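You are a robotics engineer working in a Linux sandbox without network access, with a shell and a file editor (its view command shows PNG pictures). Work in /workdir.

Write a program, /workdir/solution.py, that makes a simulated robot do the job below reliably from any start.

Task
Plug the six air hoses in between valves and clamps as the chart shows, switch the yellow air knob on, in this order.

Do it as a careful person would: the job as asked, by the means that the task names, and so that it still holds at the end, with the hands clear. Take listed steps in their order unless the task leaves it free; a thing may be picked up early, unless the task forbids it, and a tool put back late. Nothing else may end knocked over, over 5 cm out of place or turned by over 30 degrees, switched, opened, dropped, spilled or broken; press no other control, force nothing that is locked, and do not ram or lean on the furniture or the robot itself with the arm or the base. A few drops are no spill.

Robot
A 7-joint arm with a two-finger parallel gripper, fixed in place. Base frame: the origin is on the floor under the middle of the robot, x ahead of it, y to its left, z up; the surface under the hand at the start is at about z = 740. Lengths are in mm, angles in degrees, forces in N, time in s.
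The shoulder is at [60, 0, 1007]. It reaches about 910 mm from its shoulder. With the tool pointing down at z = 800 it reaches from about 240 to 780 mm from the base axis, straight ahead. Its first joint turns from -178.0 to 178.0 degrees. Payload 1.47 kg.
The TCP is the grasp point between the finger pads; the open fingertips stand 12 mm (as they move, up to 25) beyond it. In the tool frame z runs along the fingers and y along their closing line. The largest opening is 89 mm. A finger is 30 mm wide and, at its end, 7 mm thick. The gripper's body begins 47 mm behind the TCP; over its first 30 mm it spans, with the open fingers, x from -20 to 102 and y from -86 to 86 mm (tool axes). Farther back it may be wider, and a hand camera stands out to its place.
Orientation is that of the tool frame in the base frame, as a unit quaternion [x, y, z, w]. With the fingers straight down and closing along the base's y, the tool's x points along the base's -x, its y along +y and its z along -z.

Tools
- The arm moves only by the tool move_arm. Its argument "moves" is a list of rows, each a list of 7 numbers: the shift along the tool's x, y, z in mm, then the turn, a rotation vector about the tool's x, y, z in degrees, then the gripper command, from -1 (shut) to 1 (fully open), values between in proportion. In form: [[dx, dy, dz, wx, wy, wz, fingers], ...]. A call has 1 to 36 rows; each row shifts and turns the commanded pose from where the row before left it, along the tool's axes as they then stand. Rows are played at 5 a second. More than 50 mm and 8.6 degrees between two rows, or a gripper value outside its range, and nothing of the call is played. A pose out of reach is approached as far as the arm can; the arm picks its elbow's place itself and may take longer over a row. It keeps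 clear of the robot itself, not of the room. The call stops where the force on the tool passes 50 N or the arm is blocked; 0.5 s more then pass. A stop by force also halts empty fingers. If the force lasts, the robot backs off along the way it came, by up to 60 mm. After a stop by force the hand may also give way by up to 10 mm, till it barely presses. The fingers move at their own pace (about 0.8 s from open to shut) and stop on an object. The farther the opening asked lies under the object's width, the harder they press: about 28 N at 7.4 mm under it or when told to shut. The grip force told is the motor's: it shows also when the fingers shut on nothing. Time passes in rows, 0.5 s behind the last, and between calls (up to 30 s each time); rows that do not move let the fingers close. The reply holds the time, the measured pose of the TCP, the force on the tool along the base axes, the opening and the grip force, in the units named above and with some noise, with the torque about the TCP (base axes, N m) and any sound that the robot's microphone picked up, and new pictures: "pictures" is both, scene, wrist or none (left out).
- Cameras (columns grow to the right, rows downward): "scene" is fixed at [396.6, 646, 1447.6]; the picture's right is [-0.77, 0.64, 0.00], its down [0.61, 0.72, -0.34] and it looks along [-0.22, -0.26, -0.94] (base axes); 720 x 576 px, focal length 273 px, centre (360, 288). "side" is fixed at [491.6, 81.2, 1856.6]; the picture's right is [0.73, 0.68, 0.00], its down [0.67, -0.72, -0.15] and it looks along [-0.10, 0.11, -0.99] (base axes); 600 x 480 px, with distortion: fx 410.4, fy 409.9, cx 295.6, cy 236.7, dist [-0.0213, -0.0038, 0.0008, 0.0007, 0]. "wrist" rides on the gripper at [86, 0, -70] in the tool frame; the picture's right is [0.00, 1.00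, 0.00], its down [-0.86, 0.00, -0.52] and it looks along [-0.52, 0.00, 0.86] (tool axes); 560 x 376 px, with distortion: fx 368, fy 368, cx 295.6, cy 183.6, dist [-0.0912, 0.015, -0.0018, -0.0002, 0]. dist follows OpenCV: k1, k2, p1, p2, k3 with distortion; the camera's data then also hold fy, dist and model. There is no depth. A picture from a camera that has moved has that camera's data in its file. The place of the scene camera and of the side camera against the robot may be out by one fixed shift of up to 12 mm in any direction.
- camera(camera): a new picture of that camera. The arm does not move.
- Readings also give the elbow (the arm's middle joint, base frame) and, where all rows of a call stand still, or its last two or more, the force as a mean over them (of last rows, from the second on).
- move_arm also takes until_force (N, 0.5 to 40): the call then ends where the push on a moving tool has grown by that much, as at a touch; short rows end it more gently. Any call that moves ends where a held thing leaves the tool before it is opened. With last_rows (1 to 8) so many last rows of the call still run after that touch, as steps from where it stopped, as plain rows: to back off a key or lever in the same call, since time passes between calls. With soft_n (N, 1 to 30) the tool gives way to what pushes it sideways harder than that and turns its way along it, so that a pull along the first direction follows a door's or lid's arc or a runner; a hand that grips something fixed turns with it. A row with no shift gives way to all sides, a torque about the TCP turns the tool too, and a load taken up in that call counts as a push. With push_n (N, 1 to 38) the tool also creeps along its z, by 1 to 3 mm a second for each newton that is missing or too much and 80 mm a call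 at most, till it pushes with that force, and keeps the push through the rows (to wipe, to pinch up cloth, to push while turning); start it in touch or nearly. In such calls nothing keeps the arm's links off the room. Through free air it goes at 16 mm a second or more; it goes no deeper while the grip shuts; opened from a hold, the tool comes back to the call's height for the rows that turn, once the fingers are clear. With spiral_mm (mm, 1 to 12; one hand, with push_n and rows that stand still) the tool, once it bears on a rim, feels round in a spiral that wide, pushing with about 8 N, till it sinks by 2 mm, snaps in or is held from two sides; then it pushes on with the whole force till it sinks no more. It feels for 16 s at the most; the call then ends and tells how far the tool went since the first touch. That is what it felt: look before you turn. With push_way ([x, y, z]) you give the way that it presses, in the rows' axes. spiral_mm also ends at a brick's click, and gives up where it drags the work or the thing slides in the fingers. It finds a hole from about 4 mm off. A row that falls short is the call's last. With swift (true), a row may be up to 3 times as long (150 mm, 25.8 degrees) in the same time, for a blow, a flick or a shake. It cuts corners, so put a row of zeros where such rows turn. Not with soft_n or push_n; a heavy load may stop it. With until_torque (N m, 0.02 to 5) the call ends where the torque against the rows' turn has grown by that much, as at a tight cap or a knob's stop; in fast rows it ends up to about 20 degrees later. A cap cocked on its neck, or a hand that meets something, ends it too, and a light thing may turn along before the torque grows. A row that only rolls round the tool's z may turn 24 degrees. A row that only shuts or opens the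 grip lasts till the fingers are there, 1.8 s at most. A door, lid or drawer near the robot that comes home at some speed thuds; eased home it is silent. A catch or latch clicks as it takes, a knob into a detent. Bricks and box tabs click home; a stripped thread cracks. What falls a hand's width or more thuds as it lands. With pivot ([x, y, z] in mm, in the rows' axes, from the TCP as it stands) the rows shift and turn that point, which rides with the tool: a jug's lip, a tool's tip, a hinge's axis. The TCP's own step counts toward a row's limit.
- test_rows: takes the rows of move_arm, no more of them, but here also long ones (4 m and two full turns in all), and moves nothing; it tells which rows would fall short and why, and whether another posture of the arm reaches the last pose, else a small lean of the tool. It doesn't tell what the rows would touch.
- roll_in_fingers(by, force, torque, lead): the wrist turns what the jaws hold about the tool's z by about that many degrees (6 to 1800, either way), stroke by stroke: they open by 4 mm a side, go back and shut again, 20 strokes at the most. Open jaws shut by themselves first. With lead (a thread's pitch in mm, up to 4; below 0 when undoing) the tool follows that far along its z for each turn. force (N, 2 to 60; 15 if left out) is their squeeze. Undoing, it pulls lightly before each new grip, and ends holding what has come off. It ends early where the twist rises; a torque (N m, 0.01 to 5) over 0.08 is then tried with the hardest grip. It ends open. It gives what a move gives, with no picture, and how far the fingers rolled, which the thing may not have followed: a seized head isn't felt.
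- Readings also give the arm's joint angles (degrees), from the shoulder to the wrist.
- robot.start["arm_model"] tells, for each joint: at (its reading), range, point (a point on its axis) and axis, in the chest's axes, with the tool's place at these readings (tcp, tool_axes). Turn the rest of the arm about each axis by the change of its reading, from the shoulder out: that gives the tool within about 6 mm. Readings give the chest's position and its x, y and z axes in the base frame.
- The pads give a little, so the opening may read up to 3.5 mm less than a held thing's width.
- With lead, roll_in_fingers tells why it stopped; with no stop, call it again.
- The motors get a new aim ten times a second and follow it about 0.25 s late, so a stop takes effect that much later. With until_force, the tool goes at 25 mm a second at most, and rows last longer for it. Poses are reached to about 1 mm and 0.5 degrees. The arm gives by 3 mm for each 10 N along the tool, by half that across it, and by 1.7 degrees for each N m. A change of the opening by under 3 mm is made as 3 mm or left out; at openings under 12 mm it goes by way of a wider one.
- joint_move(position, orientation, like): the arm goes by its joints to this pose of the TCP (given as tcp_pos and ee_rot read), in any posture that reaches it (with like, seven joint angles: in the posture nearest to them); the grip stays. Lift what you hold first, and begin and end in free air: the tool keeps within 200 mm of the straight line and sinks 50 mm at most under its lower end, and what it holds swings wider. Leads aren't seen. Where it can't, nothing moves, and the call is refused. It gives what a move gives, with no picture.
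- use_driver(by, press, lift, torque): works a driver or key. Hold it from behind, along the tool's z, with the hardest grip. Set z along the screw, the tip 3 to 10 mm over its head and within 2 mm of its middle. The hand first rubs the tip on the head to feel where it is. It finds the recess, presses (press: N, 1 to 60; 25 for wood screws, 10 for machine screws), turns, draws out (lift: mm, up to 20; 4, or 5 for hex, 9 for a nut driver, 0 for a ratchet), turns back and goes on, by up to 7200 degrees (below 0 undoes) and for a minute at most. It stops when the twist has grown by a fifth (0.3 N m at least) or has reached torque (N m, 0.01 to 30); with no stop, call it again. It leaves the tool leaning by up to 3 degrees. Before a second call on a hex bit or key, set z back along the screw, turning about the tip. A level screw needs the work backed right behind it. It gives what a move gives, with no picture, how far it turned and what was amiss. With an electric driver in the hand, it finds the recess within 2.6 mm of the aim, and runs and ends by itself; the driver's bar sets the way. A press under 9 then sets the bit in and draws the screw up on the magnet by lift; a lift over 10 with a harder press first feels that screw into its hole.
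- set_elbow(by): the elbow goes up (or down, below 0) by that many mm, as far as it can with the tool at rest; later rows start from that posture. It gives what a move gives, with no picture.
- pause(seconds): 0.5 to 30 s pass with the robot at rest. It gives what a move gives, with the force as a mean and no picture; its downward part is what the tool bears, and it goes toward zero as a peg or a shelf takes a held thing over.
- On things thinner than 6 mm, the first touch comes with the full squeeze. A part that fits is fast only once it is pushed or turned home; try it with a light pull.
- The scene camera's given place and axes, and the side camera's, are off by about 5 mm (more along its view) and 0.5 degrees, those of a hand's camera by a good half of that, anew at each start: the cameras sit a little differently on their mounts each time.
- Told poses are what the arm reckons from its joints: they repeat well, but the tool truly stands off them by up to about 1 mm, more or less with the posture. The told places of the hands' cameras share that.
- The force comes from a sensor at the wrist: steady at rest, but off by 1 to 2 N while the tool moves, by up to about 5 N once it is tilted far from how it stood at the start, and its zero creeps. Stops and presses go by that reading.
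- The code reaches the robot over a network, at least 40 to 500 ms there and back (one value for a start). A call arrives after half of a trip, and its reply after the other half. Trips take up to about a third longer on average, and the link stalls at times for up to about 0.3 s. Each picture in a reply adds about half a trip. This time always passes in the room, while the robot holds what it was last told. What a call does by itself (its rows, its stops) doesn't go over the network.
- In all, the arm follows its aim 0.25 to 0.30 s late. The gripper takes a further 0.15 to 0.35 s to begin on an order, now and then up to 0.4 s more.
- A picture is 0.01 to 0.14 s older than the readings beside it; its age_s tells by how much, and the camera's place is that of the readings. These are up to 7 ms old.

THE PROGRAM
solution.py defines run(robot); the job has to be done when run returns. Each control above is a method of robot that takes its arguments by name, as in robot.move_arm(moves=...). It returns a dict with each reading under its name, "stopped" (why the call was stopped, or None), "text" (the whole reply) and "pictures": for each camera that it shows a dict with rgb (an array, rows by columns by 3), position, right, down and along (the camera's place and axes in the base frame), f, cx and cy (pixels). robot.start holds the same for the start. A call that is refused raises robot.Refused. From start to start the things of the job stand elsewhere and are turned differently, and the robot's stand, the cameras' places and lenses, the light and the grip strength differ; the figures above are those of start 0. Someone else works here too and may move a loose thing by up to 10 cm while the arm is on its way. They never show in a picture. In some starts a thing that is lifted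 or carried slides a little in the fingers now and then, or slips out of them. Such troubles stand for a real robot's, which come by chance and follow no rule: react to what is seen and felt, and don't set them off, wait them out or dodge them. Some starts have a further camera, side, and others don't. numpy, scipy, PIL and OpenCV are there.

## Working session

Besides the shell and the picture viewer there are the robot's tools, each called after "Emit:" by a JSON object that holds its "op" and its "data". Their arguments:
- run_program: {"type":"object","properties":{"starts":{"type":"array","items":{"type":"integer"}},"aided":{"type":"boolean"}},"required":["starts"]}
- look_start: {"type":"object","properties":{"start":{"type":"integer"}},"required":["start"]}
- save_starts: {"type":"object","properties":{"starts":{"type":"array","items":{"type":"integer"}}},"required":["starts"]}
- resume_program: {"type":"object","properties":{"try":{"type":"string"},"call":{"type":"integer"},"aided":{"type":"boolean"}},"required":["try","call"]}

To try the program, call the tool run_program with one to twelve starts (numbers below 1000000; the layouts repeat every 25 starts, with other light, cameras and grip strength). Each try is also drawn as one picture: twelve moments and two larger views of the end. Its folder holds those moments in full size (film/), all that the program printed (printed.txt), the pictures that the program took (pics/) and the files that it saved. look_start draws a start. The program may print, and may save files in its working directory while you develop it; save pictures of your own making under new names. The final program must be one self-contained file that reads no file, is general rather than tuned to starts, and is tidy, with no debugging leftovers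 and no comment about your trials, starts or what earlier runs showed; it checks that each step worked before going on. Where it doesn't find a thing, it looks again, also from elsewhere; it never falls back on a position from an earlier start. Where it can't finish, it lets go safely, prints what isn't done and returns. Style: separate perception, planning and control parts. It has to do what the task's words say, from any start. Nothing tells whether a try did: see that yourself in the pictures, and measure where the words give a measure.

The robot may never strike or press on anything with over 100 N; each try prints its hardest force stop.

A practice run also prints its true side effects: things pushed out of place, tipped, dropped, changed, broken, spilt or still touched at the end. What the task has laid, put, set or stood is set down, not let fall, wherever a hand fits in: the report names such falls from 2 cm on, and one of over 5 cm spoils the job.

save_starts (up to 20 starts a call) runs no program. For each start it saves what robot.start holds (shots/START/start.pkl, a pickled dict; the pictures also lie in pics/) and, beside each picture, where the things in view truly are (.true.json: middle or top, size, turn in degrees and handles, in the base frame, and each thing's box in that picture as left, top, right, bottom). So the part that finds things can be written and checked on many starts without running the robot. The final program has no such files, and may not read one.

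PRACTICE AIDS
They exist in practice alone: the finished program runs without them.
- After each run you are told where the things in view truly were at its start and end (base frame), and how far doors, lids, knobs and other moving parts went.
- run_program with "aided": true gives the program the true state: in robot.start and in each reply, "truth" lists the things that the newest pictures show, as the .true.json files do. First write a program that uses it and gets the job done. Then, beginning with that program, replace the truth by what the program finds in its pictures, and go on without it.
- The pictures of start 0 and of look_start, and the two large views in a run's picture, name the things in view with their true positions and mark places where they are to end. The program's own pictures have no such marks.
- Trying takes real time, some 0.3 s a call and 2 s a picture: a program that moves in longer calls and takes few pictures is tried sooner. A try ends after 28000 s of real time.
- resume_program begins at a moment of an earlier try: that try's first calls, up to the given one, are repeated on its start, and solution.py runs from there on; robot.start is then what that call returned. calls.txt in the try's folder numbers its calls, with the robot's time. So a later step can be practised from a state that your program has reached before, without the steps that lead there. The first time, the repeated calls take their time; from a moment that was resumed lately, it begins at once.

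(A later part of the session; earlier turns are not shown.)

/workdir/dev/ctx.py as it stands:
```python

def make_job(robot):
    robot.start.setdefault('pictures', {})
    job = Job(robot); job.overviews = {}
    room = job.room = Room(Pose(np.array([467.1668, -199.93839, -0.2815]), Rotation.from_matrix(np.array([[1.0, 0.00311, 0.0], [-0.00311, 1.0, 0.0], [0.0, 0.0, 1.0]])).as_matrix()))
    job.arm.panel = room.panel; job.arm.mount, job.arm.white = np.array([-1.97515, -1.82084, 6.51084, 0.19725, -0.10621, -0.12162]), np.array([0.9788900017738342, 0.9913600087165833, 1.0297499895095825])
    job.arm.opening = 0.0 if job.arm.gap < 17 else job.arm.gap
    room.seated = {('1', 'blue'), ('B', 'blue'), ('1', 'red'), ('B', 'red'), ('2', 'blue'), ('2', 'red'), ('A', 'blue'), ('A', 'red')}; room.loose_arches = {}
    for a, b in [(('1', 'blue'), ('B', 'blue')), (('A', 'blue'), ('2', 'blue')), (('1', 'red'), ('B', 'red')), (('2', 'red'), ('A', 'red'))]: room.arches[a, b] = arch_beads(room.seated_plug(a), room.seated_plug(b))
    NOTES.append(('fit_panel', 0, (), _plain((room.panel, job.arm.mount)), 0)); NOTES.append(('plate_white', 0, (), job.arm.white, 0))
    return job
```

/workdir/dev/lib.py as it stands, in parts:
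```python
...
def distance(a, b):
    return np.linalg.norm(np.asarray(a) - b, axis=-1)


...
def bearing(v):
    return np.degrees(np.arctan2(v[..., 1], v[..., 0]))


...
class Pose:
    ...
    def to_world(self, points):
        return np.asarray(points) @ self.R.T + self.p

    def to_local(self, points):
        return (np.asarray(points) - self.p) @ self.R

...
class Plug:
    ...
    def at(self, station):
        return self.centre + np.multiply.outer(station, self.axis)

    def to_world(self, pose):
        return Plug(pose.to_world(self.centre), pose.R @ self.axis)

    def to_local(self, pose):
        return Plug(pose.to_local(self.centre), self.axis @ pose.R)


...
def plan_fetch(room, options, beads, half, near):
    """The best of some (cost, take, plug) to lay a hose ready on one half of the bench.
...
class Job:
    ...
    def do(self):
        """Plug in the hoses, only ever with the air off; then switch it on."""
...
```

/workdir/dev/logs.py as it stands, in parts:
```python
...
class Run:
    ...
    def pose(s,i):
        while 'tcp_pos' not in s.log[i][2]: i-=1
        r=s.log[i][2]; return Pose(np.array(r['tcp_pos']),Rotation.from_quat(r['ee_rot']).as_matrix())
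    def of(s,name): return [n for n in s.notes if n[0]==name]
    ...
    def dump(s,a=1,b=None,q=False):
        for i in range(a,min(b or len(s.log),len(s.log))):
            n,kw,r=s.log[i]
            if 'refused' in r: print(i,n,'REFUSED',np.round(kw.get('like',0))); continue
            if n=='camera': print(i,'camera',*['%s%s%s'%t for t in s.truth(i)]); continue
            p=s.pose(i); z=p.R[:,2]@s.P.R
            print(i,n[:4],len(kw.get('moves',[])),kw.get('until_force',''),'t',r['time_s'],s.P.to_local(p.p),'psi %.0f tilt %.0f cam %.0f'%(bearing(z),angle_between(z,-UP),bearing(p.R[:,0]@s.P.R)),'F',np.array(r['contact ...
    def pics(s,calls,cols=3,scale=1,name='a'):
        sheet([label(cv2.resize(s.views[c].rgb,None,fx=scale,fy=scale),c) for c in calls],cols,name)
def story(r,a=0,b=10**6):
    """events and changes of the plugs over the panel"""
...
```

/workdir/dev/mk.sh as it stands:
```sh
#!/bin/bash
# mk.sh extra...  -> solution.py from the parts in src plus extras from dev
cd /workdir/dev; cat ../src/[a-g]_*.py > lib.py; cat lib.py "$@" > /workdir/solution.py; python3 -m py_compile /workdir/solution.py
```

```bash
cd /workdir/dev; cat resume.py; cat x12.py; cat > t56.py <<'E'
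from logs import *
r=Run('041_start95')
for n in r.of('plan_fetch'):
    if n[3] is None: continue
    room,options,beads,half,near=n[2]
    new=plan_fetch(room,options,beads,half,near)
    def d(plan):
        take,way,q=plan
        stiff=[s for c,t,s in options if distance(t.pose.p,take.pose.p)<1e-3 and np.allclose(t.pose.R,take.pose.R)][0]
        p=stiff.to_local(take.pose).to_world(way[-1]); return 'w%.0f unt%d %s %4.0f over %3.0f'%(take.width,take.hose.untwisted,r.P.to_local(p.centre)[:2].round().astype(int),bearing(p.axis@r.P.R),3-r.P.to_local(p.at(-140))[0])
    print(n[1],d(n[3]),'->',d(new))
r=Run('041_start83')
story(r,380,440)
r.dump(395,415)
E
python3 t56.py
```

```text
# resume.py run call  -> ctx.py with make_job(robot) holding the state of that moment
import sys
from logs import *
r=Run(sys.argv[1]); call=int(sys.argv[2])
rooms=[(n[1],a) for n in r.notes for a in n[2] if isinstance(a,Room)]
before=[x for x in rooms if x[0]<=call+1]; room=max(before or rooms[:1],key=lambda x:x[0])[1]
seated=set(room.seated)
for n in r.of('seat_plug'):
    if n[4]<=call+1 and n[3] is None: seated.add(n[2][2])
L=lambda x: 'None' if x is None else 'np.array(%s)'%np.round(x,5).tolist()
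open('ctx.py','w').write(f'''
def make_job(robot):
    robot.start.setdefault('pictures', {{}})
    job = Job(robot); job.overviews = {{}}
    room = job.room = Room(Pose({L(r.P.p)}, Rotation.from_matrix({L(r.P.R)}).as_matrix()))
    job.arm.panel = room.panel; job.arm.mount, job.arm.white = {L(r.mount)}, {L(r.white)}
    job.arm.opening = 0.0 if job.arm.gap < 17 else job.arm.gap
    room.seated = {seated!r}; room.loose_arches = {{{', '.join('%r: %s'%(k,L(v)) for k,v in room.loose_arches.items())}}}
    for a, b in {list(room.arches)!r}: room.arches[a, b] = arch_beads(room.seated_plug(a), room.seated_plug(b))
    NOTES.append(('fit_panel', 0, (), _plain((room.panel, job.arm.mount)), 0)); NOTES.append(('plate_white', 0, (), job.arm.white, 0))
    return job
''')
print('seated',seated)
def run(robot):
    job = make_job(robot); job.half_of = lambda colour: 1 if colour == 'blue' else -1
    room = job.room
    for port in sorted(room.seated):
        if port not in room.loose_arches and not any(port in k for k in room.arches):
            room.seat_first(port, Plug(room.place(*LANDING), -UP))
    job.find_panel = lambda: None
    job.find_chart = lambda: {'1': 'B', '2': 'A', '3': 'C'}
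    try:
        job.do(); print('Done')
    except Setback as s: print('gave up', s)
178 w14 unt1 [   0 -275]  -29 over 125 -> w14 unt1 [  25 -250]  -26 over 104
196 w14 unt1 [  25 -225]   -4 over 118 -> w14 unt1 [  25 -225]   -4 over 118
304 w14 unt0 [   0 -225]   34 over 119 -> w6 unt0 [-100 -325] -140 over  -4
321 w14 unt0 [ 100 -350]  -27 over  28 -> w14 unt0 [ 125 -325]   -5 over  18
417 w14 unt0 [ 50 450]   29 over  76 -> w14 unt0 [-25 550]  103 over  -2
380 b(-33,48,797)0 b(33,0,795)1 b(-33,0,798)2 b(32,112,795)1 r(-71,47,797)1 r(102,1,795)0 r(-70,-1,798)2 r(-143,21,761)4 | 388 r(103,114,847)3 | 389 seat_plug Ared | 390 r(103,113,820)3 | 391 r(103,111,814)3 | 392 r(103,111,807)3 | 394 r(103,111,805)4 | 397 r(102,112,801)4 | 399 r(103,113,799)2 | 400 r(102,113,795)0 snap | 404 inspect_panel | 411 plug_in_first | 413 grasp | 422 set_down | 429 grasp | 439 set_down | 
395 move 1  t 899.4 [102.9 126.5 831.5] psi -89 tilt 37 cam 92 F [-3.7 -0.5  6.6] gap 14.3   
396 move 1  t 900.2 [103.  126.3 831.1] psi -90 tilt 37 cam 92 F [-2.5 -1.   8.3] gap 14.3   
397 move 1  t 900.9 [102.8 126.3 828.6] psi -90 tilt 36 cam 93 F [-3.2 -1.7 11.6] gap 14.3   
398 move 9  t 903.3 [102.9 127.3 826.7] psi -90 tilt 36 cam 92 F [-3.5 -1.5 12.2] gap 14.3   
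399 move 1  t 904.1 [102.8 127.5 826.2] psi -90 tilt 37 cam 92 F [-3.9 -1.6 17.9] gap 14.3   
400 move 9  t 906.7 [101.7 127.8 821.6] psi -90 tilt 36 cam 93 F [-3.7 -1.1 13.4] gap 14.3 snap  
401 move 1  t 907.5 [101.5 127.6 821.7] psi -89 tilt 36 cam 93 F [3.4 0.  3.7] gap 14.3   
402 move 1  t 909.1 [101.4 127.6 821.6] psi -89 tilt 36 cam 93 F [-0.6 -0.1  0.2] gap 28.3   
403 move 11 6 t 918.3 [ 100.5  169.1 1015.1] psi -90 tilt 36 cam 94 F [-0.5 -0.1  0.1] gap 28.3   
404 join 0  t 920.2 [ -23.6  246.2 1067.8] psi -79 tilt 23 cam 100 F [-0.5  0.1  0.2] gap 28.3   
405 move 1  t 921.8 [ -23.3  246.2 1067.6] psi -79 tilt 23 cam 100 F [-0.5  0.2  0.1] gap 88.8   
406 camera b[-33.  48. 797.]0 b[ 33.   0. 795.]1 b[-33.   0. 798.]2 b[ 32. 112. 795.]1 r[-71.  47. 797.]1 r[102.   1. 795.]0 r[-70.  -0. 798.]2 r[101. 113. 795.]1
407 join 0  t 924.6 [-229.9    0.2 1067.6] psi -0 tilt 23 cam -180 F [-0.2  0.6  0.2] gap 88.8   
408 camera b[-33.  48. 797.]0 b[ 33.   0. 795.]1 b[-33.   0. 798.]2 b[ 32. 112. 795.]1 r[-71.  47. 797.]1 r[102.   1. 795.]0 r[-70.  -0. 798.]2 r[101. 113. 795.]1
409 join 0  t 928.2 [ -53.1 -208.  1095.8] psi 33 tilt 44 cam -42 F [-0.5  0.6  0.1] gap 88.8   
410 camera b[-33.  48. 797.]0 b[ 33.   0. 795.]1 b[-33.   0. 798.]2 b[ 32. 112. 795.]1 r[-71.  47. 797.]1 r[102.   1. 795.]0 r[-70.  -0. 798.]2 r[101. 113. 795.]1
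411 join 0  t 936.8 [   6.9  266.5 1103.8] psi 90 tilt 31 cam 90 F [-0.6  0.7  0.3] gap 88.8   
412 camera b[-33.  48. 797.]0 b[ 33.   0. 795.]1 b[-33.   0. 798.]2 b[ 32. 112. 795.]1 r[-71.  47. 797.]1 r[102.   1. 795.]0 r[-70.  -0. 798.]2 r[101. 113. 795.]1
413 join 0  t 939.2 [  2.3 360.8 860.8] psi 138 tilt 20 cam 137 F [-0.4  0.5 -0.2] gap 88.8   
414 move 1  t 941.2 [  2.4 360.9 861.8] psi 137 tilt 20 cam 137 F [-0.3  0.4 -0.1] gap 17.1   
```

```bash
cd /workdir/dev; sed -n '395,412p' ../runs/041_start83/calls.txt; python3 resume.py 041_start83 410; ./mk.sh ctx.py x12.py tap.py
```

```text
395 899.4 s move_arm
396 900.2 s move_arm
397 900.9 s move_arm
398 903.3 s move_arm
399 904.1 s move_arm
400 906.7 s move_arm
401 907.5 s move_arm
402 909.1 s move_arm
403 918.3 s move_arm
404 920.2 s joint_move
405 921.8 s move_arm
406 921.8 s camera
407 924.6 s joint_move
408 924.7 s camera
409 928.2 s joint_move
410 928.3 s camera
411 936.8 s joint_move
412 936.9 s camera
seated {('2', 'blue'), ('1', 'red'), ('A', 'blue'), ('B', 'blue'), ('1', 'blue'), ('2', 'red'), ('A', 'red'), ('B', 'red')}
```

```bash
cd /workdir/dev; cat > x15.py <<'E'
def run(robot):
    job = make_job(robot); job.half_of = lambda colour: 1 if colour == 'blue' else -1
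    room = job.room
    job.find_panel = lambda: None
    job.find_chart = lambda: {'1': 'B', '2': 'A', '3': 'C'}
    nudge = job.nudge
    def n(*a):
        print('nudge at', len(TAP.log)); return nudge(*a)
    job.nudge = n
    try:
        job.do(); print('Done')
    except Setback as s: print('gave up', s)
E
./mk.sh ctx.py x15.py tap.py; grep -n "on_edge" -B3 -A12 ../src/c_things.py
```

```text
255-                and distance(self.line[:half - 6, None], self.line[half + 6:]).min() > 18)
256-
257-    @property
258:    def on_edge(self):
259-        """Whether its bend stands up, with one leg over the other."""
260-        return len(self.plugs) == 2 and distance(self.line, self.line[::-1])[12:-12].max() < 24
261-
262-    @property
263-    def warp(self):
264-        """By how much a lasting bend keeps it from the side on which it should hang."""
265-        plug = self.plugs[0]
266-        aside = self.side * (self.line.mean(axis=0) - plug.centre) @ np.cross(UP, plug.axis)
267-        return max(14 - aside, 0.0) * self.untwisted
268-
269-
270-def bend_side(line):
```

Emit:
{"op": "resume_program", "data": {"try": "041_start83", "call": 410, "aided": true}}

```text
start 83: the program ran to its end; ended at 1429 s after 234 calls; force stops 0; side effects: none; picture: runs/043_start83/film.png
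truly, at the start (base frame, mm): blue air hose middle [3.0, 573.0, 744.0]; blue hose plug middle [46.0, 466.0, 748.0], turned -90.0 degrees; blue hose plug middle [89.0, 495.0, 748.0], turned -11.0 degrees; blue air hose middle [114.0, 672.0, 746.0]; blue hose plug middle [105.0, 555.0, 748.0], turned 5.0 degrees; blue hose plug middle [157.0, 565.0, 749.0], turned 17.0 degrees; blue air hose middle [146.0, 687.0, 765.0]; blue hose plug middle [243.0, 633.0, 749.0], turned -121.0 degrees; blue hose plug middle [250.0, 652.0, 747.0], turned -112.0 degrees; red air hose middle [522.0, -29.0, 744.0]; red hose plug middle [432.0, 44.0, 748.0], turned -6.0 degrees; red hose plug middle [473.0, 76.0, 748.0], turned -93.0 degrees; red air hose middle [582.0, 98.0, 744.0]; red hose plug middle [515.0, 192.0, 748.0], turned -21.0 degrees; red hose plug middle [562.0, 212.0, 748.0], turned -108.0 degrees; red air hose middle [691.0, 188.0, 744.0]
truly, at the end (base frame, mm): blue air hose middle [351.0, 407.0, 907.0]; blue hose plug middle [309.0, 377.0, 799.0], turned -148.0 degrees; blue hose plug middle [389.0, 389.0, 797.0], turned 41.0 degrees; blue air hose middle [373.0, 409.0, 873.0]; blue hose plug middle [342.0, 343.0, 800.0], turned 114.0 degrees; blue hose plug middle [310.0, 468.0, 797.0], turned 27.0 degrees; blue air hose middle [415.0, 311.0, 907.0]; blue hose plug middle [377.0, 309.0, 799.0], turned 174.0 degrees; blue hose plug middle [468.0, 310.0, 798.0], turned -149.0 degrees; red air hose middle [374.0, 389.0, 900.0]; red hose plug middle [282.0, 350.0, 799.0], turned -106.0 degrees; red hose plug middle [438.0, 438.0, 797.0], turned 145.0 degrees; red air hose middle [325.0, 419.0, 894.0]; red hose plug middle [316.0, 317.0, 800.0], turned -50.0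 degrees; red hose plug middle [359.0, 517.0, 797.0], turned -54.0 degrees; red air hose middle [433.0, 326.0, 892.0]
nudge at 9
Done
real 931 cpu 48 robot 1429 calls 235
```

```bash
cd /workdir/dev; cat > t57.py <<'E'
from logs import *
r=Run('043_start83')
story(r)
r.dump(1,40)
c=[k for k in r.views if k<60]
print(c)
r.pics(c[:9],3,0.9)
E
python3 t57.py
```

```text
0 b(-33,48,797)0 b(33,0,795)1 b(-33,0,798)2 b(32,112,795)1 r(-71,47,797)1 r(102,1,795)0 r(-70,0,798)2 r(101,113,795)1 | 1 plug_in_first | 18 grasp | 28 set_down | 36 grasp | 45 b(-204,-31,947)19 b(-163,55,1138)38 | 46 b(33,-144,1156)6 | 47 b(33,-144,1036)6 | 49 b(38,-191,761)10 b(31,-112,846)6 | 50 seat_plug Cblue | 51 b(33,-112,820)6 | 52 b(34,-113,814)6 | 53 b(36,-113,807)4 | 56 b(36,-189,761)5 b(35,-112,804)3 | 57 b(35,-112,801)2 | 59 b(34,-111,796)1 snap | 61 b(34,-189,761)4 | 63 plug_in_second | 79 b(-30,-47,846)1 | 80 seat_plug 3blue | 81 b(-32,-48,821)1 | 82 b(-30,-46,815)1 | 83 b(-29,-46,811)1 | 84 b(-27,-46,815)1 | 85 b(-27,-45,811)1 | 86 b(-32,-48,815)1 | 87 b(-32,-48,808)1 | 90 b(-31,-48,806)1 | 91 b(-31,-48,803)2 | 96 b(-31,-48,801)3 | 98 b(-32,-48,797)2 snap | 102 inspect_panel | 109 plug_in_first | 111 grasp | 122 set_down | 130 grasp | 145 seat_plug Cred | 155 snap | 160 plug_in_second | 179 seat_plug 3red | 197 snap | 201 inspect_panel | 208 switch_air | 219 click | 227 inspect_panel | 
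1 join 0  t 934.2 [   0.7  237.  1103.9] psi 90 tilt 31 cam 90 F [-0.5  0.6  0.1] gap 88.8   
2 camera b[-33.  48. 797.]0 b[ 33.   0. 795.]1 b[-33.   0. 798.]2 b[ 32. 112. 795.]1 r[-71.  47. 797.]1 r[102.   1. 795.]0 r[-70.  -0. 798.]2 r[101. 113. 795.]1
3 join 0  t 936.5 [ -23.2  244.6 1027.5] psi -80 tilt 23 cam 100 F [-0.6  0.2  0.2] gap 88.8   
4 camera b[-33.  48. 797.]0 b[ 33.   0. 795.]1 b[-33.   0. 798.]2 b[ 32. 112. 795.]1 r[-71.  47. 797.]1 r[102.   1. 795.]0 r[-70.  -0. 798.]2 r[101. 113. 795.]1
5 join 0  t 940.1 [-176.3    0.2 1074.9] psi -1 tilt 11 cam -180 F [-0.4  0.4  0.3] gap 88.8   
6 camera b[-33.  48. 797.]0 b[ 33.   0. 795.]1 b[-33.   0. 798.]2 b[ 32. 112. 795.]1 r[-71.  47. 797.]1 r[102.   1. 795.]0 r[-70.  -0. 798.]2 r[101. 113. 795.]1
7 join 0  t 943.0 [  97.9 -205.9 1056.7] psi 73 tilt 43 cam -2 F [-0.2  1.3  0.5] gap 88.8   
8 camera b[-33.  48. 797.]0 b[ 33.   0. 795.]1 b[-33.   0. 798.]2 b[ 32. 112. 795.]1 r[-71.  47. 797.]1 r[102.   1. 795.]0 r[-70.  -0. 798.]2 r[101. 113. 795.]1
9 join 0  t 946.0 [  58.7  198.6 1046.8] psi 42 tilt 10 cam 110 F [-0.4  1.1  0.5] gap 88.8   
10 join 0  t 947.9 [-44.  348.  853.6] psi -37 tilt 0 cam 150 F [-0.7  0.6 -0.1] gap 88.8   
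11 move 1  t 950.4 [-45.2 348.  853.7] psi -37 tilt 0 cam 150 F [-0.4  0.5  0. ] gap 0.0   
12 move 2  t 951.4 [-45.9 347.8 804.8] psi -82 tilt 0 cam 151 F [-0.3  0.7  0.6] gap 0.0   
13 move 8 6 t 957.6 [  9.3 443.5 772.9] psi 80 tilt 0 cam 150 F [-0.4  0.3  0. ] gap 0.0   
14 move 3  t 958.9 [  8.7 443.5 855.1] psi 116 tilt 0 cam 150 F [-0.3  0.6  0.3] gap 0.0   
15 join 0  t 960.8 [  -0.6  237.1 1104.2] psi 90 tilt 31 cam 90 F [-0.6  0.6  0.5] gap 0.0   
16 move 1  t 962.5 [  -0.6  237.4 1103.9] psi 90 tilt 31 cam 90 F [-0.5  0.8  0.2] gap 88.8   
17 camera b[-33.  48. 797.]0 b[ 33.   0. 795.]1 b[-33.   0. 798.]2 b[ 32. 112. 795.]1 r[-71.  47. 797.]1 r[102.   1. 795.]0 r[-70.  -0. 798.]2 r[101. 113. 795.]1
18 join 0  t 965.4 [ 40.3 383.  860.3] psi -145 tilt 0 cam 115 F [0.1 0.1 0.1] gap 88.8   
19 move 1  t 967.0 [ 41.1 382.5 860.7] psi -145 tilt 0 cam 115 F [-0.1  0.4 -0.2] gap 17.1   
20 move 1  t 968.5 [ 40.8 383.2 832.4] psi 35 tilt 1 cam 115 F [-0.4  0.6 -0.3] gap 17.1   
21 move 2  t 970.3 [ 40.9 382.  778.6] psi -145 tilt 0 cam 115 F [-0.3  0.4  0. ] gap 17.1   
22 move 9 3 t 972.6 [ 40.5 383.1 763.2] psi -145 tilt 0 cam 115 F [-0.3 -0.   0.8] gap 17.1   
23 move 1  t 973.5 [ 40.6 382.4 763.7] psi -145 tilt 0 cam 115 F [-0.1  0.4 -0.2] gap 17.1   
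24 move 1  t 974.9 [ 40.5 382.1 763.8] psi -41 tilt 0 cam 115 F [-0.1  0.1  0.1] gap 5.3   
25 move 16  t 978.7 [  -2.9  309.2 1097.8] psi 125 tilt 0 cam 115 F [-0.2  0.2 -1.1] gap 5.3   
26 join 0  t 981.3 [  18.1  302.6 1096.8] psi 120 tilt 1 cam 30 F [-0.4  0.3 -0.6] gap 5.3   
27 join 0  t 983.7 [  35.1  298.6 1096. ] psi 40 tilt 0 cam -55 F [-0.4  0.2 -0.7] gap 5.3   
28 move 17  t 987.8 [-17.1 263.5 795.9] psi 0 tilt 0 cam -55 F [-0.3  0.4 -0.5] gap 5.3   
29 move 10 3 t 990.7 [-14.4 263.6 762.9] psi -140 tilt 0 cam -56 F [-0.2  0.2  0.1] gap 5.3  stopped in row 10: the force on the tool changed by as much  
30 move 1  t 991.9 [-14.3 263.7 763.2] psi 0 tilt 0 cam -56 F [-0.5  0.2  0.6] gap 19.9   
31 move 5  t 994.2 [-14.2 263.7 951.2] psi -140 tilt 0 cam -56 F [-0.2  0.4 -0.1] gap 19.9   
32 join 0  t 997.5 [   3.3  245.4 1019.5] psi 99 tilt 15 cam 16 F [-0.4  0.4 -0.3] gap 19.9   
33 join 0  t 999.9 [  19.7  226.8 1104. ] psi 90 tilt 31 cam 90 F [-0.2  0.6 -0.2] gap 19.9   
34 move 1  t 1001.9 [  19.6  226.8 1103.1] psi 90 tilt 31 cam 90 F [-0.4  0.6  0. ] gap 88.8   
35 camera b[-33.  48. 797.]0 b[ 33.   0. 795.]1 b[-33.   0. 798.]2 b[ 32. 112. 795.]1 r[-71.  47. 797.]1 r[102.   1. 795.]0 r[-70.  -0. 798.]2 r[101. 113. 795.]1
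36 join 0  t 1004.4 [121.  300.7 941.9] psi 56 tilt 54 cam 56 F [-0.3  1.   0. ] gap 88.8   
37 move 1  t 1006.2 [120.8 301.1 942.2] psi 56 tilt 54 cam 56 F [-0.4  1.2  0. ] gap 27.7   
38 move 4  t 1007.6 [121.5 300.5 813.3] psi 55 tilt 54 cam 55 F [-0.2  1.1  0.2] gap 27.7   
39 camera b[-33.  48. 797.]0 b[ 33.   0. 795.]1 b[-33.   0. 798.]2 b[ 32. 112. 795.]1 r[-71.  47. 797.]1 r[102.   1. 795.]0 r[-70.  -0. 798.]2 r[101. 113. 795.]1
[2, 4, 6, 8, 17, 35, 39, 50]
```

View /workdir/tmp/a.png

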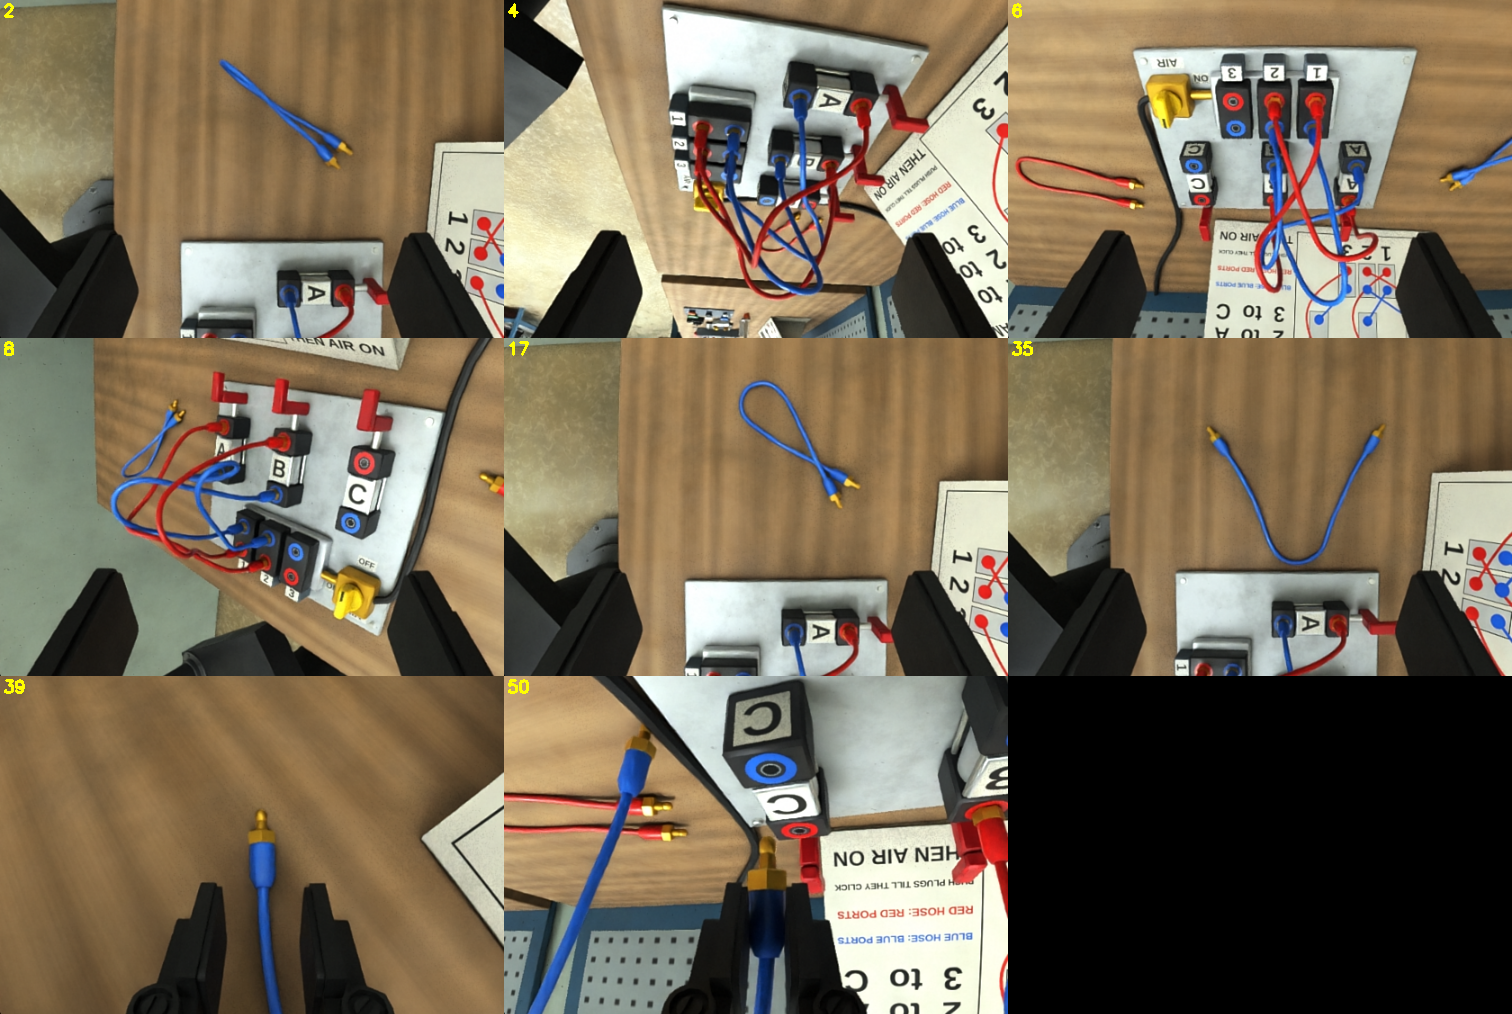

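```bash
cd /workdir/dev; ./mk.sh tap.py; rm -rf ../src_044; cp -r ../src ../src_044
```

```text
(no output)
```

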